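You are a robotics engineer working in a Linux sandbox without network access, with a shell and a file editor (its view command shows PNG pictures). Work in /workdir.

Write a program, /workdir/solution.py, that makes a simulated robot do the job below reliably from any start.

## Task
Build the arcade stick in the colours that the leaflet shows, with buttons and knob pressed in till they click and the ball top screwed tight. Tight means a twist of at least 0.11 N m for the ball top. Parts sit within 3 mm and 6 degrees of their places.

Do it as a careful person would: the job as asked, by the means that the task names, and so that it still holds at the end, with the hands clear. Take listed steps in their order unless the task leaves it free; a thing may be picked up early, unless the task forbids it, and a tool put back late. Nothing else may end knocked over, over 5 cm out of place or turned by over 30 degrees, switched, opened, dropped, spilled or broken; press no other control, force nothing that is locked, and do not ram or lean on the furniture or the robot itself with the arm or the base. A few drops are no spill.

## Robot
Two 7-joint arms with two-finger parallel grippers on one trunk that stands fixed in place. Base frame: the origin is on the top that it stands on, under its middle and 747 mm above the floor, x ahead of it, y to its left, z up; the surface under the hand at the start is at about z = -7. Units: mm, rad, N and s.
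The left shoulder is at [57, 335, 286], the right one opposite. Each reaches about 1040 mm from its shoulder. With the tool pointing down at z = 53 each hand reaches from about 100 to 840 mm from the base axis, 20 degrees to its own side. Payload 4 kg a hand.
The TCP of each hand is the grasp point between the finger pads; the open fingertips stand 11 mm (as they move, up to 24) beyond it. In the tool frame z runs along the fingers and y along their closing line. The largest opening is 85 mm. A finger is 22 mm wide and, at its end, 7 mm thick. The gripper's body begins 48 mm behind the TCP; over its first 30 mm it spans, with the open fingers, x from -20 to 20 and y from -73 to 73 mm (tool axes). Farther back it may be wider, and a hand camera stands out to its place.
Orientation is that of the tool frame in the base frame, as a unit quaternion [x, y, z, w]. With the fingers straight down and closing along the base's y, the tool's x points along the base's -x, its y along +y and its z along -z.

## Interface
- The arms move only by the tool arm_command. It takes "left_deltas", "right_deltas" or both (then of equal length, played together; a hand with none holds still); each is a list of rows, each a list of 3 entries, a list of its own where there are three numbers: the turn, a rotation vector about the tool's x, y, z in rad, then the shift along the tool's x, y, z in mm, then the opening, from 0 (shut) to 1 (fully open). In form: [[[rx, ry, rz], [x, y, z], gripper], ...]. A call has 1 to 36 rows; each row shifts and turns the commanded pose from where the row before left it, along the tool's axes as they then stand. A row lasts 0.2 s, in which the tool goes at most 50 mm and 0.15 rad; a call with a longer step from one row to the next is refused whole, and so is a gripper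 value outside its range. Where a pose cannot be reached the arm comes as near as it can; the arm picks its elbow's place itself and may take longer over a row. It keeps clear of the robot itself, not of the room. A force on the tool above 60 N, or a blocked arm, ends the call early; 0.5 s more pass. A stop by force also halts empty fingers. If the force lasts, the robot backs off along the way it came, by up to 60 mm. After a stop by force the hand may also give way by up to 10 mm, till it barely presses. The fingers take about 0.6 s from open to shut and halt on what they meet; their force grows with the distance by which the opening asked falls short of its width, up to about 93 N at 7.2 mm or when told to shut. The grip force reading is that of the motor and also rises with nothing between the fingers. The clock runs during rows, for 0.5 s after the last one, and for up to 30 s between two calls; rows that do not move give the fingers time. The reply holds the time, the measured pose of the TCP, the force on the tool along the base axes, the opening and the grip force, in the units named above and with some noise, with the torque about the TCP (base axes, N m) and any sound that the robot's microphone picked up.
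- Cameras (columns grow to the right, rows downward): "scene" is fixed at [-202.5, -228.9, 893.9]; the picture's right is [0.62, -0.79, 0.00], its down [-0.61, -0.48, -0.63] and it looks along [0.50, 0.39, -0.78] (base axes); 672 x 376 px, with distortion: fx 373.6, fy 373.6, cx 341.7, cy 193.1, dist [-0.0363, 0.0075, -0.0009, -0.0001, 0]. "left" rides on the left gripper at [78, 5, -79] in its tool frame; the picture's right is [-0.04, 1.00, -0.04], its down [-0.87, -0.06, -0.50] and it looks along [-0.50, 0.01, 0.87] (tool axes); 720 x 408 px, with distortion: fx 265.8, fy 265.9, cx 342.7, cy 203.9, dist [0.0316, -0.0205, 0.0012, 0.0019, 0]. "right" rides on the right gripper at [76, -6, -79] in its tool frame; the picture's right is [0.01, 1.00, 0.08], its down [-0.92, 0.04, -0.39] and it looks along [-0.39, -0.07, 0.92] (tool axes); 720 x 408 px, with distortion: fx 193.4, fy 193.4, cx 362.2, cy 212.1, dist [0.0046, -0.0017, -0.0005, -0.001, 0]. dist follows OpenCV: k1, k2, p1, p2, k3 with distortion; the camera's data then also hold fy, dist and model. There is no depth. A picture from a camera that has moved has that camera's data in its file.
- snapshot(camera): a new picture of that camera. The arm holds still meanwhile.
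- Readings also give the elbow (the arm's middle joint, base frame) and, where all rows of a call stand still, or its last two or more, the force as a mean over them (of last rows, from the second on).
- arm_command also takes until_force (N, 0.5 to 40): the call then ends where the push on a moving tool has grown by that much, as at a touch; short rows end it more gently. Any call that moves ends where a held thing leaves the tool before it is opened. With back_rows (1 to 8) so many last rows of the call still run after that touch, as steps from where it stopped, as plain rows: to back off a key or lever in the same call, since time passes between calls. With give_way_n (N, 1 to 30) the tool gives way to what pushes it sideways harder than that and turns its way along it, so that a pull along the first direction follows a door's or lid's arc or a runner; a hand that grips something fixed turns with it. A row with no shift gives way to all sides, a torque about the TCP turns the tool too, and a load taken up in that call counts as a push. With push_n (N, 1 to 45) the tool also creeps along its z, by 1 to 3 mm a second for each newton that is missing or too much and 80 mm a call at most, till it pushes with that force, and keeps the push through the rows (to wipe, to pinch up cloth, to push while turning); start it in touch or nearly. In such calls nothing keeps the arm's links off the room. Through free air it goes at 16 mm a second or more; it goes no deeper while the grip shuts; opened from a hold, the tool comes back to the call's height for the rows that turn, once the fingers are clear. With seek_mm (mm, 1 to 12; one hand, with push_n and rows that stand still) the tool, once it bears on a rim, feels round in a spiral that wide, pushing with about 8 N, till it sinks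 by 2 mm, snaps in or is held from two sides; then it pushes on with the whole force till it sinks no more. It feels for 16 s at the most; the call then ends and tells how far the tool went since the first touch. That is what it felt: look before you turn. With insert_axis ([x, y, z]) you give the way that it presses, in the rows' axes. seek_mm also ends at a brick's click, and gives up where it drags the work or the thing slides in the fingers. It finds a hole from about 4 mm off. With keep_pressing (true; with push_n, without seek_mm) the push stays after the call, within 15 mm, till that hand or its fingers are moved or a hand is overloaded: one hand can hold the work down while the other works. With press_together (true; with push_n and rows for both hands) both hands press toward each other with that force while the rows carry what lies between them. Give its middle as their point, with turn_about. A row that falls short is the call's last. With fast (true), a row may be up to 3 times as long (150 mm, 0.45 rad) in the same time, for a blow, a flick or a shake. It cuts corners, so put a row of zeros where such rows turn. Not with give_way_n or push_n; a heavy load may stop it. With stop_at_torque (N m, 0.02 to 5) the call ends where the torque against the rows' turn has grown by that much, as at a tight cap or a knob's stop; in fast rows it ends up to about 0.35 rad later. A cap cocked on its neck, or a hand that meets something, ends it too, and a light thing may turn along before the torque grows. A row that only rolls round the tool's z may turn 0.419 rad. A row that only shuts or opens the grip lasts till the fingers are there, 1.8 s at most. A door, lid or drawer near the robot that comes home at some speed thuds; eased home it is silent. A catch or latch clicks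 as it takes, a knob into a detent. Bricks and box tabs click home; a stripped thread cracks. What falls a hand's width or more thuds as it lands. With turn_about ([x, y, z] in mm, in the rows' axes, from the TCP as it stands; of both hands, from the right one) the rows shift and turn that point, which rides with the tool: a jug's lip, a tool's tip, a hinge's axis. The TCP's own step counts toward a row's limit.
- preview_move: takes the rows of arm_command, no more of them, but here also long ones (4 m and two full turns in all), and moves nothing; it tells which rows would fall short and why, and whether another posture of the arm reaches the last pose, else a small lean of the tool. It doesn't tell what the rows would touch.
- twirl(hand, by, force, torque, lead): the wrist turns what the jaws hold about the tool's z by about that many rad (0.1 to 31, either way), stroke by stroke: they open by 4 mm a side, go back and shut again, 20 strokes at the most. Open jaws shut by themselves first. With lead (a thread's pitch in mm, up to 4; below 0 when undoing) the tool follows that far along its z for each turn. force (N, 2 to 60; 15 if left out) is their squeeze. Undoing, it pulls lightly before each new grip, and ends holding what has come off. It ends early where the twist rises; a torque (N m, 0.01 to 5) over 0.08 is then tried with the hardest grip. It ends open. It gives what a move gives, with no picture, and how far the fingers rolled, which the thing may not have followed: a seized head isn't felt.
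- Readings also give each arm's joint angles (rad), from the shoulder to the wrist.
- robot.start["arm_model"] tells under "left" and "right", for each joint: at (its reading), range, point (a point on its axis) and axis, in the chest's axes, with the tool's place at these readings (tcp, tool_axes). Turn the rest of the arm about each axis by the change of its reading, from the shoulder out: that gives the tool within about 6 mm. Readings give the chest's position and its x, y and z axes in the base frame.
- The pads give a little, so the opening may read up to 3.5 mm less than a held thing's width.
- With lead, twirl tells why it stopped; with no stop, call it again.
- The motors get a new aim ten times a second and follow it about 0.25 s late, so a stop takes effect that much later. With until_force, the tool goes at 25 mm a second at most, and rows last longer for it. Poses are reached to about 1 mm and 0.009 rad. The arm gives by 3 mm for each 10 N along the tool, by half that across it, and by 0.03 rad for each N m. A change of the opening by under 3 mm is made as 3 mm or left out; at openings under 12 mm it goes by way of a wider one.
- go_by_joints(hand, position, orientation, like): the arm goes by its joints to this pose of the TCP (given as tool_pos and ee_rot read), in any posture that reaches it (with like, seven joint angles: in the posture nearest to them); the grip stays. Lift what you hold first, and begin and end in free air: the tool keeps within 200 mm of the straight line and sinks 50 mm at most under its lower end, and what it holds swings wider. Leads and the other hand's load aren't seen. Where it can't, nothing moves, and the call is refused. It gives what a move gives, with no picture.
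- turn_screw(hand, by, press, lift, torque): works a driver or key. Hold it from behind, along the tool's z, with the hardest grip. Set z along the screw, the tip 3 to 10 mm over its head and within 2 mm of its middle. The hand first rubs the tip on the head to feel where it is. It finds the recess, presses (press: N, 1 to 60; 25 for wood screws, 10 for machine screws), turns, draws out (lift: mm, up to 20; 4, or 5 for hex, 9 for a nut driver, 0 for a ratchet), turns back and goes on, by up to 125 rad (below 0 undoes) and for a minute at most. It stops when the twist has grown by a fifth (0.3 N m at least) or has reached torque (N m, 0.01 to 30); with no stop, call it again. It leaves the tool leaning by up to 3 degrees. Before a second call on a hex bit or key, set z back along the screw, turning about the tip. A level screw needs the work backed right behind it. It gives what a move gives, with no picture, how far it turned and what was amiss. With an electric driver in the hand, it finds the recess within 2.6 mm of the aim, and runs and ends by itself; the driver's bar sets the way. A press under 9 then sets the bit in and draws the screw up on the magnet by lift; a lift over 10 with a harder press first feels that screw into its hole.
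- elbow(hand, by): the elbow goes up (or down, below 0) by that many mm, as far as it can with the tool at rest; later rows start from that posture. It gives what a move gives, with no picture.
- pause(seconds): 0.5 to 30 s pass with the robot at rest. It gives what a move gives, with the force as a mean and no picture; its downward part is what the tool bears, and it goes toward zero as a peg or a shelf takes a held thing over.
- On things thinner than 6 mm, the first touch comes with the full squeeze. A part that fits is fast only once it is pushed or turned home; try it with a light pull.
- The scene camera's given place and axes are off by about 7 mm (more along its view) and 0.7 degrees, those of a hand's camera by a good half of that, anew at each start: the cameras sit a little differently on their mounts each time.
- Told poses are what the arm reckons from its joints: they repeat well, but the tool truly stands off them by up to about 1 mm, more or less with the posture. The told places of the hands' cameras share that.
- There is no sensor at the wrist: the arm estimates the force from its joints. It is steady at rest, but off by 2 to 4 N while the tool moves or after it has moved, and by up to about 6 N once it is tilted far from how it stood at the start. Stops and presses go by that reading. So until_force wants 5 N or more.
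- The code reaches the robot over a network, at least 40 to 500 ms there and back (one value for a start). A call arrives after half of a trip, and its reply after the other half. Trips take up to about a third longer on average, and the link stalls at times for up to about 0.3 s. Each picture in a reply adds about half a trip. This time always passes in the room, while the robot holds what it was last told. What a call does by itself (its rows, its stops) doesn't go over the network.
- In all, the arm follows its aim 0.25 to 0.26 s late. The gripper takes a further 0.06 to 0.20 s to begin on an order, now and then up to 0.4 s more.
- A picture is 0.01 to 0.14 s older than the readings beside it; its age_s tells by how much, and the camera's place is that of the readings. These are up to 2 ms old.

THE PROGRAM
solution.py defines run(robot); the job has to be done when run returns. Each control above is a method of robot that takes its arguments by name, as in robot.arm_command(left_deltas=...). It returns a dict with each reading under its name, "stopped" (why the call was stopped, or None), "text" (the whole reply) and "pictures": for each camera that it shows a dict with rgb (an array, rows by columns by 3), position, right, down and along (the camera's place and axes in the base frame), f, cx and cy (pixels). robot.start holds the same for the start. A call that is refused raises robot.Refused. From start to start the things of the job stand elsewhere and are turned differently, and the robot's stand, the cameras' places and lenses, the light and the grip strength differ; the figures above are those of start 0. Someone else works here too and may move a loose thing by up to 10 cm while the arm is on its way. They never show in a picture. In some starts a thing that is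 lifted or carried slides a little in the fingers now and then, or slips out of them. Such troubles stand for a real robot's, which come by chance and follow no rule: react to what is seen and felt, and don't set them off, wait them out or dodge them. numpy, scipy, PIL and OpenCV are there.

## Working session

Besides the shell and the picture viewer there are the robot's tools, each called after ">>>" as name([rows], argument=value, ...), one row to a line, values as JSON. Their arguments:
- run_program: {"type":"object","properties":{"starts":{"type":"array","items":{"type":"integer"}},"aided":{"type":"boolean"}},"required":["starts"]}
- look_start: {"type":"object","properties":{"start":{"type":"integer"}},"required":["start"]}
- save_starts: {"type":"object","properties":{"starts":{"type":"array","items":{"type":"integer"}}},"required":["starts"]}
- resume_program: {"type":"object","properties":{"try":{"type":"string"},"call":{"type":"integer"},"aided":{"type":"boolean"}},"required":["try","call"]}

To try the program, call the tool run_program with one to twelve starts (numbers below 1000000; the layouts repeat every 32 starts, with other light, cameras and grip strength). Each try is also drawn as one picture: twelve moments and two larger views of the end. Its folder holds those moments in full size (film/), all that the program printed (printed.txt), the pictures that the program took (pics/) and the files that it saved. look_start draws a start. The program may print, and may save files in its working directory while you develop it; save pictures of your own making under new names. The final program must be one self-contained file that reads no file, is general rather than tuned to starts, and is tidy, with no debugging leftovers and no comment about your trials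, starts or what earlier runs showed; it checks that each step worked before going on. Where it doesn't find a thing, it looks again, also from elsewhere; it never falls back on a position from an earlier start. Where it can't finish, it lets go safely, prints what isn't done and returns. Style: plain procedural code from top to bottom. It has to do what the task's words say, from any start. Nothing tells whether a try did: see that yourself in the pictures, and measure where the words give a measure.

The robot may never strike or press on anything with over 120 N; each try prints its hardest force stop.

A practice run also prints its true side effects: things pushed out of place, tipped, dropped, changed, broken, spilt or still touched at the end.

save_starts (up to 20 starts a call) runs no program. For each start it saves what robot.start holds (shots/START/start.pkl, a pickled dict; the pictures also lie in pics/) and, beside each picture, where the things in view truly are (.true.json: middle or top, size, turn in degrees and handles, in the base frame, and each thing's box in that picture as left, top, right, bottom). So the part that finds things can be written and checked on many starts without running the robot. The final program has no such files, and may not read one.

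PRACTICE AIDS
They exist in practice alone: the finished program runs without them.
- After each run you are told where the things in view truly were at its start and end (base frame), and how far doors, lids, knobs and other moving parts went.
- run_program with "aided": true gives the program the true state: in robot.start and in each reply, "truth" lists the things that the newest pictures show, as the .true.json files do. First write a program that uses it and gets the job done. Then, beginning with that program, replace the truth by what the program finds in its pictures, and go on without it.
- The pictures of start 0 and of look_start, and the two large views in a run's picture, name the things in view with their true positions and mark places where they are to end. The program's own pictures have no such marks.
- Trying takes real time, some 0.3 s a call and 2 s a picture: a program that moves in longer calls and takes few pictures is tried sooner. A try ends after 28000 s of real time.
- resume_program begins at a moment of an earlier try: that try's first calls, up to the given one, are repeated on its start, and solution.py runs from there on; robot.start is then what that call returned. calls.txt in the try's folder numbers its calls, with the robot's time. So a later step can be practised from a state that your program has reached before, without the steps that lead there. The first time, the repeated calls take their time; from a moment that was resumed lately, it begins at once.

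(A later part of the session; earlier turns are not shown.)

```bash
cd /workdir && cat src/70_moves.py src/80_survey.py src/82_finding.py
```

```text
# ---------------------------------------------------------------- moving and looking

def take_reply(job, hand, reply):
    """Notes the readings; after a stop, later rows start from where the tool and its fingers got."""
    job["readings"] = reply
    job["heard"] += str(reply.get("heard") or "")
    if reply["stopped"]:
        job["aim"][hand] = tool_pose(reply, hand)
        if "left the tool" in reply["stopped"]:
            job["opening"][hand] = min(reply[hand + "_width"], FULL_OPENING)
    return reply["stopped"]


def move(job, hand, target, opening=None, step=40.0, **options):
    """Moves the TCP straight to target. Returns why the arm stopped early, or None."""
    position, axes = job["aim"][hand]
    job["aim"][hand] = (target, axes)
    if opening is not None:
        job["opening"][hand] = opening
    count = min(int(length(target - position) / step) + 1, 36)
    row = [[0, 0, 0], ((target - position) @ axes / count).tolist(), job["opening"][hand] / FULL_OPENING]
    return take_reply(job, hand, job["robot"].arm_command(**{hand + "_deltas": [row] * count}, **options))


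def shift(job, hand, by, **options):
    return move(job, hand, job["aim"][hand][0] + by, **options)


def set_fingers(job, hand, opening):
    shift(job, hand, np.zeros(3), opening=opening)


def feel_down(job, hand):
    """Pushes down lightly and feels round until what bears on a rim slips past it."""
    shift(job, hand, np.zeros(3), push_n=7, seek_mm=3, insert_axis=(-UP @ job["aim"][hand][1]).tolist())


def roll(job, hand, angle):
    """Turns the tool about its own z."""
    position, axes = job["aim"][hand]
    job["aim"][hand] = (position, axes @ about(Z, angle))
    count = int(abs(angle) / 0.25) + 1
    row = [[0, 0, float(angle) / count], [0, 0, 0], job["opening"][hand] / FULL_OPENING]
    take_reply(job, hand, job["robot"].arm_command(**{hand + "_deltas": [row] * count}))


def take_posture(job, hand, joints):
    """Moves the arm straight to these joint angles. Returns whether the robot would do it."""
    tcp, axes = arm_frames(hand, joints)[2:]
    try:
        reply = job["robot"].go_by_joints(hand=hand, position=tcp.tolist(), like=joints.tolist(),
                                          orientation=Rotation.from_matrix(axes).as_quat().tolist())
    except job["robot"].Refused:
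        return False
    job["aim"][hand] = (tcp, axes)
    if take_reply(job, hand, reply):
        raise Setback(f"the {hand} arm stopped on its way: {reply['stopped']}")
    return True


def travel(job, hand, goal):
    """Takes the arm through free air to the goal's joint angles. Returns whether there was a way."""
    stops = route(job, hand, goal)
    for joints in stops:
        job["trail"][hand].append(joints_of(job, hand))
        if not take_posture(job, hand, joints):
            job["trail"][hand].pop()
            return False
    return len(stops) > 0


def park(job, hand):
    """Draws the arm in and up, turned away from the work. Out of a tight spot it goes back the way it came."""
    outward = np.sign(SHOULDERS[hand][Y])
    swings = outward * np.radians([90, 110, 70, 130, 150, 50, 165])
    joints = np.array([[swing, 0.05, 0, 1.65, 0, np.pi - 1.7, 0] for swing in swings]) * JOINT_SIGNS[hand]
    room = leeway(*arm_points(hand, joints, FULL_OPENING), room_blocks(job)).min(axis=-1)
    way_back = job["trail"][hand][-3:]
    while not any(travel(job, hand, goal) for goal in joints[np.argsort(-room, kind="stable")]):
        if not way_back or not take_posture(job, hand, way_back.pop()):
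            raise Setback(f"the {hand} arm cannot get out of the way")


def try_ways(job, ways, surcharge=slant):
    """Takes an arm to the top of the cheapest way that it can get to, the other one parked. Returns it, or None."""
    ways = sorted(ways, key=lambda way: way["cost"] + surcharge(way))
    while ways:
        hand, goal = ways[0]["hand"], ways[0]["joints"]
        if job["working"] != hand:
            park(job, other(hand))
            job["working"] = hand
        if travel(job, hand, goal):
            return ways[0]
        ways = [way for way in ways if way["hand"] != hand or abs(way["joints"] - goal)[:4].max() > 0.2]
    return None


def go(job, ways, surcharge=slant):
    way = try_ways(job, ways, surcharge)
    if way is None:
        raise Setback("no arm can get there")
    return way


def look(job, hand):
    """A new view from the hand's camera."""
    picture = job["robot"].snapshot(camera=hand)["pictures"][hand]
    return trimmed(make_view(picture, job["readings"], hand), job["trims"][hand])


def look_at(job, hand, target, distance, heading, pitch=0.15):
    """A view of the target from about this distance and side, in a list that is empty if the arm cannot get there."""
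    focus = job["eyes"][hand] + distance * SIGHT_LINE
    ways = ways_to(job, hand, target, lambda _: focus, FULL_OPENING, fixed_blocks(job))
    way = try_ways(job, ways, lambda way: 3 * (way["pitch"] - pitch) ** 2 + 0.3 * wrap(way["heading"] - heading) ** 2)
    return [look(job, hand)] if way else []


def look_near(job, target, distance, turn, pitch):
    """Like look_at, with the working arm if it can; turn counts from where the target lies for the arm."""
    for hand in (job["working"], other(job["working"])):
        views = look_at(job, hand, target, distance, bearing(hand, target) + turn, pitch)
        if views:
            return views
    return []


# ---------------------------------------------------------------- taking stock

def glance(job, hand, nod):
    """A view outward with the arm drawn in, which is safe before anything of the room is known."""
    travel(job, hand, np.array([bearing(hand, job["aim"][hand][0]), -0.3, 0, 1.95, 0, nod, 0]) * JOINT_SIGNS[hand])
    return look(job, hand)


def find_leaflet(job):
    fits = [spot_leaflet(view, job["table"]) for view in job["views"]]
    for hand, nod in [(hand, nod) for nod in (1.0, 0.75) for hand in HANDS]:
        if max(match for _, match in fits) > 0.82:
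            break
        job["views"].append(glance(job, hand, nod))
        fits.append(spot_leaflet(job["views"][-1], job["table"]))
    leaflet, match = max(fits, key=lambda fit: fit[1])
    if match < 0.65:
        raise Setback("the leaflet was not found")
    job["leaflet"] = leaflet


def survey(job, distance=380.0, turn=0.0):
    """Views of the whole table in front of the leaflet, each taken by the nearer arm."""
    leaflet, targets, views = job["leaflet"], [], []
    for spot in grid([-90, -340], [560, 300, 40, -220, -440], [0]).reshape(-1, 3):
        target = np.maximum(leaflet[:3] + about(Z, leaflet[3]) @ spot, [130, -np.inf, -np.inf])
        if all(length(target - earlier) > 150 for earlier in targets):
            targets.append(target)
    for hand in sorted(HANDS, key=lambda hand: hand != job["working"]):
        own = [target for target in targets if nearer_hand(target) == hand]
        for target in sorted(own, key=lambda target: bearing(hand, target), reverse=(hand == "left") == bool(views)):
            views += look_at(job, hand, target, distance, leaflet[3] + turn)
    return views


def find_case(job, views):
    """The pose of the case on which most of the views agree."""
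    poses = [sight_case(view, job["table"] + CASE_HEIGHT, job["built"]) for view in views]
    poses = np.array([pose for pose in poses if pose is not None])
    if not len(poses):
        raise Setback("the case was not found")
    apart = length(poses[:, None, :2] - poses[:, :2]) + 100 * abs(wrap(poses[:, None, 3] - poses[:, 3]))
    return poses[np.minimum(apart, 30).sum(axis=1).argmin()]


def feel_panel(job, hand):
    """The panel's height by a light touch on a bare spot, or None."""
    for _ in range(3):
        spot = on_case(job["case"], BARE_SPOT)
        way = try_ways(job, ways_to(job, hand, spot + UP * 6, touch_point, 0, fixed_blocks(job), rise=60))
        if way is None:
            break
        if follow_case(job, look(job, hand)) and length(on_case(job["case"], BARE_SPOT) - spot) < 8:
            shift(job, hand, -UP * 54, opening=0, until_force=8)
            touched = shift(job, hand, -UP * 24, step=1.2, until_force=6)
            above = (tool_pose(job["readings"], hand)[0] - way["offset"] - spot)[Z]
            shift(job, hand, UP * 70)
            set_fingers(job, hand, FULL_OPENING)
            if touched and abs(above) < 12:
                return spot[Z] + above
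        check_case(job, hand)
    return None


def sightings_of_case(job, hand):
    """Views of the empty case from near and far and from all sides, each with the pose that it shows."""
    sightings = []
    for aside, turn, distance, pitch in ((0, -2.0, 200, 0.0), (0, -0.7, 270, 0.5), (-190, 0, 310, 0.2),
                                         (190, 0, 310, 0.2), (0, 0.7, 190, 0.3), (0, 2.0, 230, 0.0)):
        target = job["case"][:3] + about(Z, job["leaflet"][3])[:, Y] * aside
        for view in look_at(job, hand, target, distance, bearing(hand, job["case"]) + turn, pitch):
            seen = sight_case(view, job["case"][Z], ())
            if seen is not None:
                sightings.append((view, seen))
                job["case"] = seen
    return sightings


def calibrate_camera(job, hand):
    """Measures the case, and on it how the hand's camera truly sits; again if the case was moved meanwhile."""
    for _ in range(4):
        sightings = sightings_of_case(job, hand)
        case, trim, worst = calibrate(sightings) if len(sightings) > 2 else (None, None, np.inf)
        if worst < 0.8:
            job["case"], job["trims"][hand] = case, trim
            case, job["trims"][hand], _ = calibrate(sightings, feel_panel(job, hand))
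            job["case"] = np.r_[job["case"][:2], case[Z], job["case"][3], case[4]]
            job["table"] = case[Z] - CASE_HEIGHT * case[4]
            return
    raise Setback("the case could not be measured")


def read_steps(job):
    """The leaflet's steps, with the colours of its drawing."""
    drawing = on_leaflet(job["leaflet"], DRAWING_MIDDLE[None])[0]
    readings = []
    for hand, turn in [(hand, turn) for turn in (0, 0.5) for hand in (job["working"], other(job["working"]))]:
        for view in look_at(job, hand, drawing + UP * 25, 240, job["leaflet"][3] + turn, 0.8):
            leaflet, match = refine_leaflet([view], refine_leaflet([view], job["leaflet"], 4)[0], 2)
            if match > 0.7:
                readings.append(read_colours(view, leaflet))
        if readings and readings[-1][1] > 0.4:
            break
    if not readings:
        raise Setback("the leaflet could not be read")
    colours = max(readings, key=lambda reading: reading[1])[0]
    buttons = list(zip(range(len(HOLES)), colours, HOLE_SHAPES, HOLES))
    knob, *stick = [(shape, COLOURS[shape][0], shape, POST if shape == "knob" else SHAFT)
                    for shape in ("knob", "sleeve", "washer", "ball")]
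    steps = buttons[:6] + [knob] + buttons[6:] + stick
    return [dict(zip(("place", "colour", "shape", "spot"), step)) for step in steps]


def follow_case(job, view):
    """Updates the pose of the case, which may have been moved, from one view. Returns whether the view shows it."""
    case = track_case(view, job["case"], job["built"])
    if case is None:
        rough = spot_case(view, job["case"][Z])
        if rough is not None:
            case = track_case(view, np.r_[rough[:4], job["case"][4]], job["built"])
    if case is not None:
        job["case"] = case
    return case is not None


def check_case(job, hand):
    """A view of the whole case, wherever it now stands."""
    for distance, turn in ((280, 0), (330, 1), (400, -1)):
        for view in look_at(job, hand, job["case"][:3], distance, bearing(hand, job["case"]) + turn):
            if follow_case(job, view):
                return view
    raise Setback("the case is out of sight")


def unscreened(job, spots, eyes):
    """Whether nothing large stands between each spot and its eye."""
    screens = trunk_blocks() + room_blocks(job)[1:2] + case_blocks(job["case"], job["built"])[:1]
    return leeway(np.linspace(spots, eyes, 40, axis=1)[:, 1:], 1, screens).min(axis=1) > 0


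def in_full_view(job, part, eyes):
    """Whether nothing large hides the part's lower half from each of the eyes."""
    return unscreened(job, np.r_[middle_of(part)[:2], max(lowest(part), part["floor"]) + 3], eyes)


def view_quality(job, view, spots):
    """How steeply the view looks down on each spot; 0 where it does not show it."""
    pixels = project(view, spots[:, None] + 20 * circle(8) @ np.eye(2, 3))
    shown = (in_sight(view, pixels).mean(axis=1) > 0.8) & unscreened(job, spots, view["eye"])
    return shown * unit(view["eye"] - spots)[:, Z]


def confirm_part(part, views, racks):
    """The part as several views together show it; near a rack, their parallax tells whether it stands on that."""
    fits = [fit_part(view, part, 8) for view in views]
    feet, matches = np.array([fit["foot"] for fit in fits]), np.array([fit["match"] for fit in fits])
    rays = np.array([view["eye"] for view in views]) - feet
    weights = np.maximum(matches, 0.01) ** 4
    options = []
    for rise, doubt in [(0, 0)] + [(RACK_HEIGHT, 2)] * any(25 < length(rack - part["foot"]) < 120 for rack in racks):
        raised = feet + rise * rays / rays[:, Z:]
        foot = np.average(raised, axis=0, weights=weights)
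        options.append((np.average(length(raised - foot) ** 2, weights=weights) + doubt, foot))
    spread, foot = min(options, key=lambda option: option[0])
    return dict(part, foot=foot, match=(np.sort(matches)[-3:].sum() + 0.15) / (min(len(fits), 3) + 0.3) - spread / 100)


def things_in(job, views):
    """Spots where something stands, each with the view that found it, the best views of it, and how doubtful it is."""
    things = []
    for view in views:
        spots = likely_spots(view, job["table"] + 17)
        qualities = np.array([view_quality(job, each, spots) for each in views]) if len(spots) else np.zeros((0, 0))
        for spot, quality in zip(spots, qualities.T):
            best_views = [views[index] for index in np.argsort(-quality)[:4] if quality[index] > 0.5]
            if any(view is each for each in best_views[:2]):
                doubt = max(0.9 - quality.max(), 0) / 2 + max(length(spot - job["case"][:3]) - 500, 0) / 1000
                things.append((spot, view, best_views, doubt))
    return things


def find_parts(job, views):
    """All that looks like a part of the kit in these views; one thing may pass for several shapes.

    The washer is sought first: it perches on a rack, on which other parts may stand too.
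    """
    scale, things, found = job["case"][4], things_in(job, views), []
    for shape in sorted(PROFILES, key=lambda shape: shape != "washer"):
        height, fits = job["table"] + WASHER_PERCH * scale * (shape == "washer"), []
        for spot, view, best_views, doubt in things:
            part = fit_part(view, new_part(None, shape, scale, np.r_[spot[:2], height]), 14)
            if part["match"] > 0.4:
                alone = min(stands_out(view, part) / 0.6, 1)
                part = confirm_part(part, best_views, job["racks"])
                fits.append(dict(part, match=alone * part["match"] - doubt))
        found += [part for part in distinct(fits) if part["match"] > 0.3]
        if shape == "washer":
            job["racks"] += [part["foot"] for part in found if part["match"] > SURE_MATCH]
    return found


def take_stock(job, views):
    """Replaces what is known of the loose parts wherever the views show the table well."""
    def well_shown(part):
        return any(view_quality(job, view, middle_of(part)[None])[0] > 0.8 for view in views)

    kept = [part for part in job["parts"] if not well_shown(part)]
    job["parts"] = kept + [part for part in find_parts(job, views) if not any(overlap(part, old) for old in kept)]


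def forget(job, part):
    job["parts"] = [each for each in job["parts"] if not overlap(each, part)]


def kind(item):
    return item["colour"], item["shape"]


def stock(job, least=0.45):
    """The parts that match at least so well, once the things seen are shared out among the steps still to do."""
    kinds = [kind(step) for step in job["steps"] if step["place"] not in job["built"]]
    guises = [{kind(part): part for part in job["parts"] if overlap(part, thing)} for thing in distinct(job["parts"])]
    matches = np.array([[guise[each]["match"] if each in guise else 0 for guise in guises] for each in kinds])
    rows, columns = linear_sum_assignment(np.maximum(matches - 0.45, 0), maximize=True)
    return [guises[j][kinds[i]] for i, j in zip(rows, columns) if matches[i, j] > least]
```

```bash
cd /workdir && cat src/83_strays.py src/99_run.py
```

```text
# ---------------------------------------------------------------- finding a part that has gone astray

def off_case(case, spot):
    """How far a spot lies outside the outline of the case."""
    return (abs((spot - case[:3]) @ about(Z, case[3]))[:2] - CASE_HALF * case[4]).max()


def resting(part, axis):
    part = turned(part, axis)
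    return moved(part, UP * (part["floor"] - lowest(part)))


def fit_place(views, part, reach, lift=0.0):
    """The part shifted by up to reach, and up or down by up to lift, to where the views together show it best."""
    across, upward = np.linspace(-reach, reach, 9), np.unique(np.linspace(-lift, lift, 7))
    shifts = grid(across, across, upward).reshape(-1, 3)
    outlines = [project(view, silhouette(part, view["eye"]) + shifts[:, None]) for view in views]
    match, strength = np.mean([edge_support(view, outline) for view, outline in zip(views, outlines)], axis=0)
    return dict(moved(part, shifts[strength.argmax()]), match=match[strength.argmax()], strength=strength.max())


def judged(views, part):
    """The part with its match marked down as far as the views are few or do not bear out its colour and size."""
    borne_out = np.mean([colour_match(view, part, part["colour"]) * sharpness(view, part) for view in views])
    return dict(part, match=part["match"] * borne_out - 0.1 / len(views) ** 2)


def shade_at(case, views, spot, radius, height, unseen=1.0):
    """How bright the darkest of the views shows what is over a spot of the panel, as a share of the panel around it."""
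    shares = []
    for view in views:
        inside = project(view, on_case(case, spot + radius * circle(12), height))
        around = project(view, on_case(case, spot + 18.5 * circle(12), 1))
        if in_sight(view, around).all():
            inside, around = (sample(view["rgb"], pixels).max(axis=-1) for pixels in (inside, around))
            shares.append(inside.mean() / (np.percentile(around, 70) + 1))
    return min(shares, default=unseen)


def is_empty(case, views, shape, spot):
    """Whether a seat is plainly empty: the inside of the case is darker than a button, and the bare shaft is bright."""
    if shape in HOLE_SHAPES:
        return shade_at(case, views, spot, 6, 1) < 0.21
    return shape == "sleeve" and shade_at(case, views, spot, 3, 17) > 0.55


def seated(job, step):
    """The step's part as it looks in its seat before it is pressed or screwed home."""
    case = job["case"]
    part = new_part(*kind(step), case[4], on_case(case, step["spot"], LOOSE[step["shape"]]), case[Z])
    if step["shape"] == "sleeve":
        part["profile"] = np.vstack([[COLLAR_RADIUS * case[4], 0], part["profile"]])
    return part


def is_seated(job, step, part):
    off = part["foot"] - seated(job, step)["foot"]
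    return upright(part) and length(off[:2]) < (5 if step["shape"] == "washer" else 3.5) and off[Z] < 12


def sunk_buttons(job, views, step):
    """All that may be the step's small button sunk in a large hole, the likeliest first."""
    case, found = job["case"], []
    for hole in HOLES[6:]:
        if step["shape"] == "small" and shade_at(case, views, hole, 3, 1, unseen=0) > 0.27:
            part = new_part(*kind(step), case[4], on_case(case, hole, -SUNK_DEPTH), case[Z])
            cap = dict(part, profile=np.minimum(part["profile"], [CAP_RADIUS * case[4], np.inf]))
            cap = fit_place(views, fit_place(views, cap, 3.5), 1)
            found.append(dict(part, foot=cap["foot"], match=cap["match"], way_out=part["foot"] - cap["foot"]))
    return distinct(found)


def plausible(job, part, taken):
    """Whether a stray part can have got to where this one is, which must be none of the taken spots."""
    spot, last = middle_of(part), job["last seen"]
    within_reach = off_area(job, spot) < 110 or (last is not None and length((spot - last["foot"])[:2]) < 160)
    return (within_reach and (off_case(job["case"], spot) < 6) == (part["floor"] > job["table"])
            and length((taken - spot)[:, :2]).min() > min(10, part["height"])
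            and leeway(np.r_[spot[:2], 3][None], 0, trunk_blocks() + room_blocks(job)[1:2]).min() > 0)


def suspects(job, views, step, known):
    """All that may be a part of the step's kind, in a seat or in any pose elsewhere, but for known things."""
    def best_views(part):
        quality = np.array([view_quality(job, view, part["foot"][None] + UP * part["height"])[0] for view in views])
        return [views[index] for index in np.argsort(-quality)[:3] if quality[index] > 0.5]

    case, starts, found = job["case"], [], []
    holes = [place for place, shape in enumerate(HOLE_SHAPES)
             if shape == step["shape"] and place not in job["built"] and not is_empty(case, views, shape, HOLES[place])]
    taken = np.vstack([on_case(case, [*np.delete(HOLES, holes, axis=0), SHAFT]), *map(middle_of, known)])
    for view, floor in [(view, floor) for view in views for floor in (job["table"], case[Z])]:
        model = new_part(*kind(step), case[4], UP * floor, floor)
        for spot in likely_spots(view, middle_of(model)[Z], (None, step["colour"])):
            part = moved(model, spot - middle_of(model))
            if (plausible(job, part, taken) and colour_match(view, part, step["colour"]) > 0.5
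                    and all(length(part["foot"] - earlier["foot"]) > 9 for earlier in starts)):
                starts.append(part)
    axes = [UP, *leaning([90], 8)[:4]] if LYING_TILT[step["shape"]] else [UP]
    for start, shown in [(start, best_views(start)) for start in starts]:
        if shown:
            fits = [fit_place(shown, fit_place(shown, resting(start, axis), 10), 2.5, 6) for axis in axes]
            part = judged(shown, max(fits, key=lambda fit: fit["strength"]))
            if part["match"] > 0.2 and plausible(job, part, taken):
                found.append(part)
    for spot in HOLES[holes] if step["shape"] in HOLE_SHAPES else [step["spot"]]:
        part = seated(job, dict(step, spot=spot))
        shown = best_views(part)
        if shown and not is_empty(case, views, step["shape"], spot) and not any(overlap(part, each) for each in known):
            part = judged(shown, fit_place(shown, part, 1.5))
            if part["match"] > 0.5:
                found.append(part)
    return distinct(found)


def close_views(job, part):
    """Slanting views of a part from three sides and one from above, as near as the open fingers allow."""
    middle, blocks, ways, views = middle_of(part), fixed_blocks(job, but=part), [], []
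    for hand, gap in [(hand, gap) for hand in HANDS for gap in (55, 85, 130)]:
        for way in ways_to(job, hand, middle, lambda _: UP * gap, FULL_OPENING, blocks):
            sight = way["offset"] + way["axes"] @ job["eyes"][hand]
            ways.append(dict(way, sight=sight, cost=way["cost"] + gap / 40))
    eyes = middle + np.reshape([way["sight"] for way in ways], (-1, 3))
    ways = [way for way, sighted in zip(ways, in_full_view(job, part, eyes)) if sighted]
    for side in (*leaning([55], 3), UP):
        way = try_ways(job, ways, lambda way: 10 * (1 - unit(way["sight"]) @ side))
        if way:
            views.append(look(job, way["hand"]))
            ways = [each for each in ways
                    if each["hand"] == way["hand"] and unit(each["sight"]) @ unit(way["sight"]) < 0.93]
    return views


def bore_evidence(views, knob):
    """How clearly the views show a dark bore in the knob's foot; below 0 if they show that there is none."""
    middle, evidence = middle_of(knob), 0
    for view in views:
        body = middle + (silhouette(knob, view["eye"]) - middle) * 0.6
        shade = sample(view["rgb"], project(view, np.vstack([knob["foot"], body]))).max(axis=-1)
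        darkness = max(1 - shade[0] / (np.median(shade[1:]) + 1), 0)
        evidence += np.clip(-3 * knob["axis"] @ unit(view["eye"] - knob["foot"]) - 0.6, 0, 1) * (darkness - 0.45)
    return evidence


def ball_axis(views, ball, expected):
    """The axis of the ball, whose bore shows as a dark spot. Out of sight, it is as expected or right underneath."""
    middle, axes, evidence, exposure = middle_of(ball), leaning(np.arange(45, 181, 3), 120), 0, 0.1
    feet = middle - axes * ball["height"] / 2
    for view in views:
        shade, size = view["rgb"].mean(axis=-1) + 1, int(8 * view["focal"][0] / length(view["eye"] - middle)) | 1
        darkness = 1 - shade / cv2.morphologyEx(shade, cv2.MORPH_CLOSE, np.ones((size, size)))
        facing = np.maximum(-(axes * unit(view["eye"] - feet)).sum(axis=-1), 0)
        evidence, exposure = evidence + facing * sample(darkness, project(view, feet)), exposure + facing
    if (evidence / exposure).max() > 0.3:
        return axes[(evidence / exposure).argmax()]
    return expected if 0.1 < expected[Z] < 0.82 else UP


def fit_pose(views, part, expected):
    """The pose that best explains close views of a part. A pose at rest, and the expected axis, are favoured."""
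    def refit(start, reach):
        fit = fit_place(views, fit_place(views, start, reach, reach), reach / 5, reach / 5)
        tilt = np.degrees(np.arccos(np.clip(fit["axis"][Z], -1, 1)))
        at_rest = min(tilt, 180 - tilt, abs(tilt - LYING_TILT[part["shape"]])) < 1
        bore = bore_evidence(views, fit) if part["shape"] == "knob" else 0
        return dict(fit, merit=fit["strength"] * (1 + 0.03 * at_rest + 0.04 * fit["axis"] @ expected + 0.2 * bore))

    def best(fits):
        return max(fits, key=lambda fit: fit["merit"])

    if part["shape"] == "ball":
        part = refit(turned(part, UP), 8)
        return turned(part, ball_axis(views, part, expected))
    if part["shape"] == "washer":
        return best(refit(turned(part, axis), 8) for axis in (UP, *leaning([12], 6), *leaning([30, 50, 70], 12)))
    lying = LYING_TILT[part["shape"]]
    axes = [UP, *leaning([45, lying], 12)] + [-UP, *leaning([135], 8)] * (part["shape"] != "sleeve")
    fits = sorted((refit(turned(part, axis), 7) for axis in axes), key=lambda fit: -fit["merit"])[:4]
    axes = leaning([lying, 20, 32, 44, 56, 68, 105, 120, 135, 150], 36)
    return best(fits + [refit(turned(fit, axis), 2) for fit in fits for axis in axes[axes @ fit["axis"] > 0.955]])


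def searches(job, spot):
    """Sets of views in ever wider circles: around the spot if there is one, all along the case, and of the table."""
    if spot is None:
        yield job["views"]
    else:
        yield [view for turn in (-1.5, 0, 1.5) for view in look_near(job, spot, 290, turn, 0.6)]
    sides = on_case(job["case"], circle(4) * (CASE_HALF + 45), -CASE_HEIGHT)
    yield [view for side in sides for view in look_near(job, side, 270, 0, 0.25)]
    yield survey(job, 340, 0.7)
    yield survey(job, 440, -0.9)


def search(job, step):
    """The part of the step's kind that is not accounted for, with its pose, or None."""
    known = stock(job, SURE_MATCH) + job["given up"]
    last, examined = job["last seen"], []
    for views in searches(job, None if last is None else np.r_[last["foot"][:2], job["table"]]):
        if views is not job["views"]:
            for view in views:
                follow_case(job, view)
            take_stock(job, views)
            job["views"] = (job["views"] + views)[-16:]
        for suspect in suspects(job, views, step, known + examined)[:2] + sunk_buttons(job, views, step)[:2]:
            job["last seen"] = suspect
            close = close_views(job, suspect)
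            if sunk(suspect):
                for part in sunk_buttons(job, close, step):
                    if part["match"] > 0.55 and overlap(part, suspect):
                        return part
            elif close:
                expected = last["axis"] if last and overlap(suspect, last) else np.zeros(3)
                part = judged(close, fit_pose(close, suspect, expected))
                if part["match"] > 0.46:
                    return part
                examined.append(dict(part, match=part["match"] * np.mean([stands_out(view, part) for view in close])))
        job["last seen"] = last
    return max((part for part in examined if part["match"] > 0.25), key=match_of, default=None)


# ---------------------------------------------------------------- the job

def start_job(robot):
    """All that the program keeps track of."""
    start = robot.start
    views = [make_view(start["pictures"][hand or "scene"], start, hand) for hand in (*HANDS, None)]
    return {"robot": robot, "readings": start, "heard": "", "working": None,
            "aim": {hand: tool_pose(start, hand) for hand in HANDS}, "trail": {hand: [] for hand in HANDS},
            "opening": dict.fromkeys(HANDS, FULL_OPENING), "held": dict.fromkeys(HANDS),
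            "eyes": {view["hand"]: (view["eye"] - view["tool"][0]) @ view["tool"][1] for view in views[:2]},
            "trims": dict.fromkeys(HANDS, np.zeros(6)), "views": views,
            "table": -5.0, "leaflet": None, "case": None, "area": np.zeros((1, 3)), "racks": [], "parts": [],
            "last seen": None, "tried": [], "given up": [], "steps": [], "built": []}


def prepare(job):
    """Finds the leaflet, the case and the parts, and reads the steps."""
    find_leaflet(job)
    job["views"] += survey(job)
    job["case"] = find_case(job, job["views"])
    for hand in (job["working"], other(job["working"])):
        calibrate_camera(job, hand)
    job["steps"] = read_steps(job)
    job["views"] = [trimmed(view, job["trims"][view["hand"]]) for view in job["views"] if view["hand"]]
    take_stock(job, job["views"])
    ends = on_leaflet(job["leaflet"], np.array([[LEAFLET_SPAN[0] - 150, 0], [LEAFLET_SPAN[1] + 150, 0]]))
    corners = [*ends, *SHOULDERS.values(), *(part["foot"] for part in stock(job, SURE_MATCH))]
    job["area"] = ConvexHull(np.array(corners)[:, :2]).equations


def back_off(job):
    """After a setback, takes the working hand up, and puts down on the table what it still holds."""
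    hand = job["working"]
    if job["held"][hand] and not holds(job, hand):
        job["last seen"], job["held"][hand] = dict(in_hand(job, hand), axis=np.zeros(3)), None
    if not job["held"][hand]:
        set_fingers(job, hand, min(job["readings"][hand + "_width"] + 12, FULL_OPENING))
    shift(job, hand, UP * max(job["table"] + 170 - job["aim"][hand][0][Z], 0), step=20)
    if job["held"][hand]:
        set_down(job, hand)
    set_fingers(job, hand, FULL_OPENING)


def bring(job, step, parts):
    """Puts one of the parts into the seat, or else where it can be gripped for that. Returns whether it is in."""
    grips = ((0.0, 0.0), *TIGHT_GRIPS)
    direct = (try_ways(job, ways_to_transfer(job, step, parts, grips[:1]))
              or try_ways(job, ways_to_transfer(job, step, parts, grips[1:])))
    way = direct or go(job, [way for hand in HANDS for part in parts for way in ways_to_pick(job, hand, part, grips)],
                       lambda way: tilt_cost(way["part"]["axis"] @ way["axes"], PITCHES))
    pick(job, way)
    if direct and upright(in_hand(job, way["hand"])):
        put_in(job, way["hand"], step, way["pitch"])
        return True
    return False


def finish(job, step):
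    """Makes the part fast that has been put into its seat."""
    if step["shape"] == "washer":
        slide_down(job, step)
    if step["shape"] in ("small", "large", "knob"):
        press_home(job, step)
    else:
        check_seated(job, step)
    if step["shape"] == "ball":
        screw_tight(job, step)
    job["built"].append(step["place"])


def do_step(job, step):
    """Fits the step's part, whatever befalls it on the way. What stays where it is for four tries is given up."""
    def suitable(parts):
        return [part for part in parts if kind(part) == kind(step)]

    job["last seen"], job["heard"], parts, strays, misses = None, "", suitable(stock(job)), [], 0
    for attempt in range(18):
        try:
            if attempt:
                back_off(job)
                if step["shape"] == "washer":
                    slide_down(job, step)
            if len(strays) > 3 and all(length(stray["foot"] - strays[-1]["foot"]) < 30 for stray in strays[-4:]):
                job["given up"].append(strays.pop())
            if attempt or not parts:
                stray = search(job, step)
                strays += [stray] if stray else []
                parts = [stray] if stray else suitable(stock(job, SURE_MATCH))
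                misses += not parts
            if misses > 1:
                break
            if parts and (is_seated(job, step, parts[0]) or bring(job, step, parts)):
                return finish(job, step)
        except Setback as setback:
            print(f"{name_of(step)}: {setback}")
    raise Setback(f"the {name_of(step)} could not be fitted")


def name_of(step):
    name = f"{step['colour']} {step['shape']}"
    return f"{name} button for hole {step['place'] + 1}" if step["shape"] in HOLE_SHAPES else name


def run(robot):
    job = start_job(robot)
    try:
        prepare(job)
        for step in job["steps"]:
            do_step(job, step)
    except (Setback, robot.Refused) as setback:
        print("Stopped:", setback)
    try:
        if job["working"]:
            back_off(job)
            park(job, job["working"])
    except (Setback, robot.Refused) as setback:
        print("Stopped:", setback)
    undone = [name_of(step) for step in job["steps"] if step["place"] not in job["built"]]
    print("Not done: " + (", ".join(undone) or "everything") if undone or not job["steps"] else "The stick is built.")
```

```bash
cd /workdir && cat src/84_planning.py
```

```text
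# ---------------------------------------------------------------- picking up and setting down

def on_its_head(part):
    return part["axis"][Z] < -0.35


def stem_width(part):
    return 2 * (part["profile"][1, 0] if part["shape"] in HOLE_SHAPES else part["radius"])


def grip_spot(part):
    height = part["scale"] * GRIP_HEIGHT[part["shape"]]
    spot = part["foot"] + part["axis"] * (part["height"] - height if on_its_head(part) else height)
    return np.r_[spot[:2], max(spot[Z], part["floor"] + 2)]


def blocks_around_seat(job, step, but=None):
    """The obstacles other than the step's own post, shaft or part."""
    seat = on_case(job["case"], step["spot"])
    return [each for each in fixed_blocks(job, but) if length((each["middle"] - seat)[:2]) > 10]


def ways_to_pick(job, hand, part, grips):
    """The ways of gripping a part across its axis or, if it lies, from end to end.

    Those are dearer in which the camera does not see it, and those that have already failed.
    A stray washer or a sunk button's cap is too low for the ends of the pads: it takes the corners of slanting fingers.
    """
    def surcharge(way, sighted):
        failed = [tried["axes"][:, Y] for tried in job["tried"] if length(way["spot"] - tried["spot"]) < 15]
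        return 2 * (not sighted) + 6 * sum(abs(way["axes"][:, Y] @ line) > 0.98 for line in failed)

    flat = sunk(part) or part["shape"] == "washer" and astray(part)
    girth = 2 * (CAP_RADIUS * part["scale"] if sunk(part) else part["radius"])
    grips, pitches = ([CORNER_GRIP], PITCHES[PITCHES > 0.6]) if flat else (grips, PITCHES)
    across = np.arctan2(part["axis"][Y], part["axis"][X]) + np.array([0, np.pi])
    holds_on = [(grip_spot(part), girth, across)]
    if abs(part["axis"][Z]) > 0.97 or part["shape"] == "ball":
        holds_on.append((grip_spot(part), girth, HEADINGS + job["case"][3]))
    elif abs(part["axis"][Z]) < 0.3:
        askew = np.add.outer(across, np.radians([-18, 0, 18])).ravel()
        holds_on += [(part["foot"] + 11 * part["axis"], girth, askew),
                     (middle_of(part), part["height"], askew + np.pi / 2)]
    ways, blocks = [], fixed_blocks(job, but=part)
    for (spot, width, headings), grip in [(hold, grip) for hold in holds_on for grip in grips]:
        for way in ways_to(job, hand, spot, lambda pitch: grip_point(pitch, *grip), width + 12, blocks, PICK_RISE,
                           pitches, headings):
            ways.append(dict(way, part=part, spot=spot, width=width, shallow=grip[1], cost=way["cost"] + any(grip)))
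    eyes = np.reshape([way["spot"] + way["offset"] + way["axes"] @ job["eyes"][hand] for way in ways], (-1, 3))
    return [dict(way, sighted=sighted, cost=way["cost"] + surcharge(way, sighted))
            for way, sighted in zip(ways, in_full_view(job, part, eyes + UP * PICK_RISE))]


def ways_to_place(job, hand, part, step, **choices):
    """The ways of putting the part into the step's seat; the camera should be over the panel rather than beside it."""
    case, led = job["case"], ENTRY[part["shape"]][1] - 2
    spot = on_case(case, step["spot"], led + GRIP_HEIGHT[part["shape"]])
    blocks = blocks_around_seat(job, step, part)
    ways = ways_to(job, hand, spot, grip_point, 2 * part["radius"] + 8, blocks, HOVER - led, **choices)
    inward = (on_case(case, HOLES.mean(axis=0)) - spot) * [1, 1, 0]
    return [dict(way, cost=way["cost"] + (length(inward) - inward @ about(Z, way["heading"])[:, X]) / 120)
            for way in ways]


def ways_to_transfer(job, step, parts, grips):
    """The ways of taking one of the upright parts such that the same grip can put it in."""
    ways = []
    for hand in HANDS:
        placings = sorted(ways_to_place(job, hand, parts[0], step), key=lambda way: -way["cost"])
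        place_costs = {way["pitch"]: way["cost"] for way in placings}
        ways += [dict(way, cost=way["cost"] + place_costs[way["pitch"]]) for part in parts if upright(part)
                 for way in ways_to_pick(job, hand, part, grips) if way["pitch"] in place_costs]
    return ways


def tilt_cost(axis_in_hand, pitches):
    """The cost of the least tilt with which a held part can be set down at one of these pitches."""
    return 10 * np.arccos(np.clip((tool_axes(0.0, pitches) @ axis_in_hand)[..., Z].max(), -1, 1))


def in_hand(job, hand):
    """The held part where it now is."""
    tcp, axes = tool_pose(job["readings"], hand)
    held = job["held"][hand]
    return dict(held, foot=tcp + axes @ held["foot"], axis=axes @ held["axis"])


def holds(job, hand):
    return job["readings"][hand + "_width"] > job["opening"][hand] + 0.8


def pick(job, way):
    """From the top of the way, takes a close look at its part, grips it and lifts it."""
    hand, part = way["hand"], way["part"]
    forget(job, part)
    job["last seen"] = dict(part, axis=np.zeros(3))
    seen = fit_part(look(job, hand), part, 7 if upright(part) else 2) if way["sighted"] and not sunk(part) else part
    if seen["match"] < min(0.45, 0.7 * part["match"]):
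        if not astray(part):
            raise Setback("the part is not where it was")
        seen = part
    job["tried"].append(way)
    target = way["spot"] + way["offset"] + seen["foot"] - part["foot"]
    if not move(job, hand, target + UP * 30, opening=way["width"] + 12):
        shift(job, hand, target - UP * way["shallow"] - tool_pose(job["readings"], hand)[0], until_force=8)
    if tool_pose(job["readings"], hand)[0][Z] > target[Z] + 2.5:
        raise Setback("the fingers met something beside the part")
    stem = min(stem_width(part), way["width"])
    set_fingers(job, hand, (stem if on_its_head(part) else way["width"]) - SQUEEZE[part["shape"]])
    width = job["readings"][hand + "_width"] + 0.5
    if not holds(job, hand) or width > way["width"] + (2.2 if upright(part) else 5):
        raise Setback("the fingers did not close on the part")
    if upright(part) and abs(width - stem) + 1.5 < abs(width - way["width"]):
        seen = turned(seen, -UP)
    tcp, axes = tool_pose(job["readings"], hand)
    middle = (middle_of(seen) - tcp) @ axes * [1, 0, 1]
    job["held"][hand] = turned(dict(moved(seen, middle - middle_of(seen)), floor=-np.inf), seen["axis"] @ axes)
    if sunk(part):
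        shift(job, hand, part["way_out"] + UP, step=1)
        shift(job, hand, UP * 10, step=1)
    if shift(job, hand, UP * PICK_RISE, step=25) or not holds(job, hand):
        raise Setback("the part did not come up")
    job["tried"].clear()


def let_go(job, hand, rise):
    job["last seen"], job["held"][hand] = in_hand(job, hand), None
    set_fingers(job, hand, job["readings"][hand + "_width"] + 7.5)
    shift(job, hand, UP * rise, step=20)


def bare_spots(job, hand):
    """The most open spots of the work area."""
    spots = grid(np.arange(0, 800, 20), np.arange(-800, 800, 20), [job["table"]]).reshape(-1, 3)
    spots = spots[off_area(job, spots) < -10]
    blocks = [dict(each, berth=130) for each in fixed_blocks(job) if each["middle"][Z] > job["table"] - 400]
    room = leeway(spots[:, None] + UP * 10, 0, blocks).min(axis=1)
    clutter = np.full(len(spots), 30.0)
    around = np.multiply.outer(np.arange(4, 46, 3), circle(24) @ np.eye(2, 3)).reshape(-1, 3)
    for view in job["views"]:
        slopes = np.sqrt(sample(view["slopes"], project(view, spots[:, None] + around)) @ [1, 0, 1])
        clutter = np.where(view_quality(job, view, spots + UP * 5) > 0.6,
                           np.minimum(clutter, np.percentile(slopes, 96, axis=1)), clutter)
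    merit = room - clutter / 25 - abs(length((spots - SHOULDERS[hand])[:, :2]) - 450) / 700
    chosen = []
    for spot in spots[np.argsort(-merit)]:
        if len(chosen) < 6 and all(length(spot - earlier) > 70 for earlier in chosen):
            chosen.append(spot)
    return chosen


def set_down(job, hand):
    """Puts the held part on a bare spot of the table, as nearly upright as the hand can."""
    held, ways, blocks = job["held"][hand], [], fixed_blocks(job)

    def base(pitches):
        downward = -tool_axes(0.0, pitches)[:, Z]
        depth = ((part_rings(held, 32).reshape(-1, 3) - middle_of(held)) @ downward.T).max(axis=0)
        return middle_of(held) + downward * depth[:, None]

    for rank, spot in enumerate(bare_spots(job, hand)):
        ways += [dict(way, spot=spot, cost=way["cost"] + 0.4 * rank) for way in
                 ways_to(job, hand, spot + UP * 3, base, 2 * held["radius"] + 8, blocks, PICK_RISE)]
    way = go(job, ways, lambda way: tilt_cost(held["axis"], way["pitch"]))
    if not move(job, hand, way["spot"] + way["offset"] + UP * 8, until_force=8):
        shift(job, hand, -UP * 9, step=1.5, until_force=5)
    let_go(job, hand, PICK_RISE)


# ---------------------------------------------------------------- fitting the parts

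def come_over_seat(job, step, find_ways):
    """Takes a hand to the top of a way to the seat, following the case if it is moved. Returns the way and a view."""
    for _ in range(4):
        way, seat = go(job, find_ways()), on_case(job["case"], step["spot"])
        view = look(job, way["hand"])
        if not follow_case(job, view):
            check_case(job, way["hand"])
            go(job, [way])
        if length(on_case(job["case"], step["spot"]) - seat) < 8:
            return way, view
    raise Setback("the hand could not be brought over the seat")


def insert(job, hand, step):
    """Lowers the held part into its seat, feeling for it if it meets the rim. Returns whether it went in."""
    meet, led, free = (on_case(job["case"], step["spot"], height) for height in ENTRY[step["shape"]])

    def foot():
        return in_hand(job, hand)["foot"]

    if shift(job, hand, meet + UP * 5 - foot(), until_force=8):
        return False
    shift(job, hand, free - foot(), step=1.2, until_force=7)
    if foot()[Z] > led[Z] and holds(job, hand):
        feel_down(job, hand)
    return foot()[Z] < led[Z] and holds(job, hand)


def put_in(job, hand, step, pitch):
    """Carries the held part over its seat, sees how it sits in the fingers, and leaves it in the seat.

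    A knob or ball that will not go on is taken to have its bore elsewhere, so that it is set down on another side.
    """
    for _ in range(3):
        _, view = come_over_seat(job, step, lambda: ways_to_place(job, hand, in_hand(job, hand), step, pitches=[pitch]))
        part = in_hand(job, hand)
        seen = fit_part(view, part, 4)
        if seen["match"] > 0.5:
            job["held"][hand] = moved(job["held"][hand], 0.7 * (seen["foot"] - part["foot"]) @ view["tool"][1])
        if insert(job, hand, step):
            return let_go(job, hand, 55)
        if not holds(job, hand) or shift(job, hand, UP * HOVER):
            break
    if step["shape"] in ("knob", "ball"):
        job["held"][hand] = turned(job["held"][hand], -job["held"][hand]["axis"])
    raise Setback("the part did not go into its seat")


def press_home(job, step):
    """Presses on the part with the shut fingertips, harder and harder, until it clicks."""
    def top():
        return on_case(job["case"], step["spot"], HOME[step["shape"]] + PROFILES[step["shape"]][-1][1])

    way, _ = come_over_seat(job, step, lambda: [way for hand in HANDS for way in ways_to(
        job, hand, top() + UP * 3, touch_point, 0, blocks_around_seat(job, step), rise=45)])
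    hand, target = way["hand"], top() + way["offset"]
    move(job, hand, target + UP * 16, opening=0, step=8)
    move(job, hand, target - UP * 20, step=2, until_force=30)
    while "snap" not in job["heard"] and job["readings"][hand + "_force"][Z] < 50:
        if tool_pose(job["readings"], hand)[0][Z] < target[Z] - 7 or job["aim"][hand][0][Z] < target[Z] - 25:
            break
        if shift(job, hand, -UP * 1.5):
            break
    move(job, hand, target + UP * 20)
    move(job, hand, target + UP * 60, opening=FULL_OPENING)
    if "snap" not in job["heard"]:
        raise Setback("the part did not click")


def slide_down(job, step):
    """Runs two fingers down beside the sleeve, so that the washer cannot stay caught on it."""
    def end():
        return on_case(job["case"], SHAFT, 10)

    way, _ = come_over_seat(job, step, lambda: [way for hand in HANDS for way in ways_to(
        job, hand, end(), touch_point, 20, blocks_around_seat(job, step), rise=50, pitches=[-0.1, 0.0, 0.1])])
    hand, target = way["hand"], end() + way["offset"]
    move(job, hand, target + UP * 42, opening=20)
    if move(job, hand, target, step=1.2, until_force=7):
        feel_down(job, hand)
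    move(job, hand, target + UP * 62)


def check_seated(job, step):
    """Looks at the seat from two sides to see that the part is in it."""
    views = [view for turn in (-0.9, 0.9) for view in look_near(job, middle_of(seated(job, step)), 200, turn, -0.35)]
    views = [view for view in views if follow_case(job, view)]
    if not views or judged(views, fit_place(views, seated(job, step), 2.5, 2))["match"] < 0.5:
        raise Setback("the part is not in its seat")


def twists_tight(job, hand):
    """Turns the ball on a little with the hardest grip. Returns whether it bore a twist well over tight."""
    def twist_after(angle):
        roll(job, hand, angle)
        return job["readings"][hand + "_wrist_torque"][Z]

    roll(job, hand, -(joints_of(job, hand) * JOINT_SIGNS[hand])[6])
    idle = np.mean([twist_after(0.025) for _ in range(3)])
    set_fingers(job, hand, 0)
    twists = [0.0]
    while len(twists) < 12 and min(twists[-2:]) < PROOF_TWIST:
        twists.append(twist_after(0.025) - idle)
    set_fingers(job, hand, 52)
    return min(twists[-2:]) >= PROOF_TWIST


def screw_tight(job, step):
    """Runs the ball top down its thread and tightens it."""
    def middle():
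        return on_case(job["case"], SHAFT, LOOSE["ball"] + GRIP_HEIGHT["ball"])

    way, _ = come_over_seat(job, step, lambda: [way for hand in HANDS for way in ways_to(
        job, hand, middle(), grip_point, 50, blocks_around_seat(job, step), rise=45, pitches=[0.0])])
    hand, tight = way["hand"], False
    if move(job, hand, middle() + way["offset"], opening=50, until_force=8):
        raise Setback("the fingers did not get around the ball")
    for _ in range(7):
        reply = job["robot"].twirl(hand=hand, by=20, force=20, torque=0.08, lead=1.0)
        stopped = take_reply(job, hand, reply)
        job["aim"][hand], job["opening"][hand] = tool_pose(reply, hand), min(reply[hand + "_width"], FULL_OPENING)
        tight = stopped and twists_tight(job, hand)
        if tight:
            break
    shift(job, hand, UP * 70)
    if not tight:
        raise Setback("the ball did not come tight")
```

```bash
cd /workdir && cat dev/exp_sunk.py && ls runs/027_start51 && grep -v "^$" runs/027_start51/printed.txt | uniq -c | head -60 && cat dev/logrun.py | head -80
```

```text
_put_in = put_in; _DROPPED = set(); LIMIT = 2900
def _truth(job, hand, tag):
    r = job['robot'].snapshot(camera=hand); c = job['case']
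    for t in r.get('truth') or []:
        if 'small' in t['name']:
            l = (np.array(t['centre']) - c[:3]) @ about(Z, c[3]) / c[4]; k = length(HOLES - l[:2]).argmin()
            if k > 5 and length(HOLES[k] - l[:2]) < 20: print('TRUTH', tag, k, np.round(np.r_[l[:2] - HOLES[k], l[2] - 12], 1), 'tilt', t.get('tilt'), 'top', round(t['foot_top_z'][1] - c[2], 1), file=_LOG)
def put_in(job, hand, step, pitch):
    if step['shape'] == 'small' and step['place'] not in _DROPPED:
        _DROPPED.add(step['place']); rng = np.random.default_rng(int(abs(job['case'][0]) * 1000) + len(_DROPPED))
        fake = dict(step, spot=HOLES[rng.integers(6, 14)])
        come_over_seat(job, fake, lambda: ways_to_place(job, hand, in_hand(job, hand), fake, pitches=[pitch]))
        shift(job, hand, on_case(job['case'], fake['spot'] + rng.normal(0, 1.3, 2), rng.uniform(0, 25)) - in_hand(job, hand)['foot'])
        o = job['opening'][hand]; set_fingers(job, hand, job['readings'][hand + '_width'] + 5); shift(job, hand, UP * 40); set_fingers(job, hand, o)
        _truth(job, hand, 'dropped')
        raise Setback('FORCED DROP')
    return _put_in(job, hand, step, pitch)
_read_steps = read_steps
def read_steps(job): return _read_steps(job)[:6]
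_print = print
def print(*a, **k):
    if 'FORCED' not in str(a) or k: _print(*a, **k)
calls.txt
film
film.png
log.txt
pics
poses.pkl
printed.txt
rec.pkl
solution.py
      3 orange small button for hole 1: the fingers did not close on the part
      1 orange small button for hole 1: the part did not click
      3 orange small button for hole 1: the fingers did not close on the part
      1 orange small button for hole 1: the part did not come up
      8 orange small button for hole 1: the fingers did not close on the part
      1 orange small button for hole 1: the part did not come up
      1 Stopped: the orange small button for hole 1 could not be fitted
      1 Not done: orange small button for hole 1, black small button for hole 2, black small button for hole 3, black small button for hole 4, black small button for hole 5, orange small button for hole 6
import re
def nums(s): return np.array([float(x) for x in re.findall(r'-?\d+\.?\d*(?:e-?\d+)?',s)])
def parse_part(s,scale,floor=-np.inf):
    m=re.match(r'<(\w+) (\w+) \[([^\]]*)\] (-?[\d.]+)(?: tilt (-?\d+) az (-?\d+))?>',s)
    p=new_part(m[1],m[2],scale,nums(m[3]),floor);p['match']=float(m[4])
    if m[5]: t,a=np.radians([float(m[5]),float(m[6])]);p['axis']=np.array([np.sin(t)*np.cos(a),np.sin(t)*np.sin(a),np.cos(t)])
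    return p
class Log:
    def __init__(s,d):
        s.d=d;s.L=open(f'runs/{d}/log.txt').read().split('\n');st=int(d.split('start')[1])
        P=sorted((p for p in os.listdir(f'runs/{d}/pics') if p.endswith('.png') and not p.startswith('000_')),key=lambda p:int(p.split('_')[0]))
        s.snaps={};s.trims={};k=0;w={'l':85,'r':85};s.pos={}
        for i,l in enumerate(s.L):
            t=l.split()
            if len(t)>2 and t[0][0]=='#':
                if t[1]=='snap':
                    if k<len(P): assert t[2] in P[k]; s.snaps[i]=(P[k],t[2],w[t[2][0]])
                    k+=1
                elif 'w' in t: w[t[2]]=float(t[t.index('w')+1])
            if '> calibrate_camera' in l: h=t[-1]
            if '< calibrate ' in l: x=nums(l);s.case=x[:5];s.trims[h]=x[5:11]
        
        if os.path.exists(f'runs/{d}/rec.pkl') and not d.startswith('016'): s.calls,s.states=pickle.load(open(f'runs/{d}/rec.pkl','rb'));S=s.calls[0][2]
        else: S=pickle.load(open(f'shots/{st}/start.pkl','rb'))
        s.S=S;s.mount={}
        for h in HANDS:
            v=make_view(S['pictures'][h],S,h);t,R=v['tool'];s.mount[h]=((v['eye']-t)@R,v['axes']@R)
        s.table=s.case[2]-50*s.case[4]
    def view(s,i):
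        f,h,w=s.snaps[i];p=json.load(open(f'runs/{s.d}/pics/{f[:-4]}.json'));p['rgb']=cv2.imread(f'runs/{s.d}/pics/{f}')[:,:,::-1]
        A=np.array([p['right'],p['down'],p['along']]);R=Rotation.from_matrix(A.T@s.mount[h][1]);t=np.array(p['position'])-R.as_matrix()@s.mount[h][0]
        v=make_view(p,{h+'_tool_pos':t,h+'_ee_rot':R.as_quat(),h+'_width':w},h);v['n']=i
        return trimmed(v,s.trims[h])
    def job(s,i):
        n=int([l for l in s.L[:i+1] if l.strip().startswith('#')][-1].split()[0][1:])
        return dict([x for x in s.states if x[1]<=n+1][-1][2],readings=[c[2] for c in s.calls[:n+1] if 'left_tool_pos' in c[2]][-1],trail={h:[] for h in HANDS},views=[])
    def before(s,i,n): return [s.view(j) for j in [j for j in s.snaps if j<i][-n:]]
    def find(s,pat): return [i for i,l in enumerate(s.L) if pat in l]
    def parts(s,i): return [parse_part(m,s.case[4]) for m in re.findall(r'<\w+ \w+ \[[^>]*>',s.L[i])]
    def poses(s):
        for i in s.find('> fit_pose'):
            if '< fit_pose' in s.L[i+2]: yield i,s.L[i].split(']')[0].count('view'),s.parts(i)[0],s.parts(i+2)[0],float(s.L[i+1].split()[1])
    def step(s,i): return re.search(r'place=(\w+)',s.L[[j for j in s.find('> do_step') if j<i][-1]])[1]
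def pose_row(g,i,n,fit,text,size=130):
    V=g.before(i,n);ims=[crop(v,middle_of(fit),32,size,silhouette(fit,v['eye'])) for v in V]+[np.zeros((size,size,3),np.uint8)]*(4-n)
    return label(np.hstack(ims),text)
```

```bash
cd /workdir && grep -n "TRUTH dropped" runs/027_start*/log.txt | cut -c1-220 | head -30; cat dev/traced.txt | tr '\n' ' '
```

```text
runs/027_start4/log.txt:112:TRUTH dropped 11 [ -0.9   2.8 -21.6] tilt 12 top 7.1
runs/027_start4/log.txt:901:TRUTH dropped 11 [ -5.5   3.9 -23.5] tilt 0 top 1.1
runs/027_start4/log.txt:902:TRUTH dropped 8 [ -1.4  -0.9 -23.5] tilt 0 top 1.1
runs/027_start45/log.txt:113:TRUTH dropped 8 [ -4.6  -0.8 -23. ] tilt 0 top 1.1
runs/027_start48/log.txt:112:TRUTH dropped 12 [  0.9   1.9 -23.6] tilt 0 top 1.1
survey find_case feel_panel calibrate_camera calibrate read_colours park do_step pick put_in insert press_home screw_tight back_off check_case follow_case take_stock search suspects close_views fit_pose set_down check_seated twists_tight bring sunk_buttons 
```

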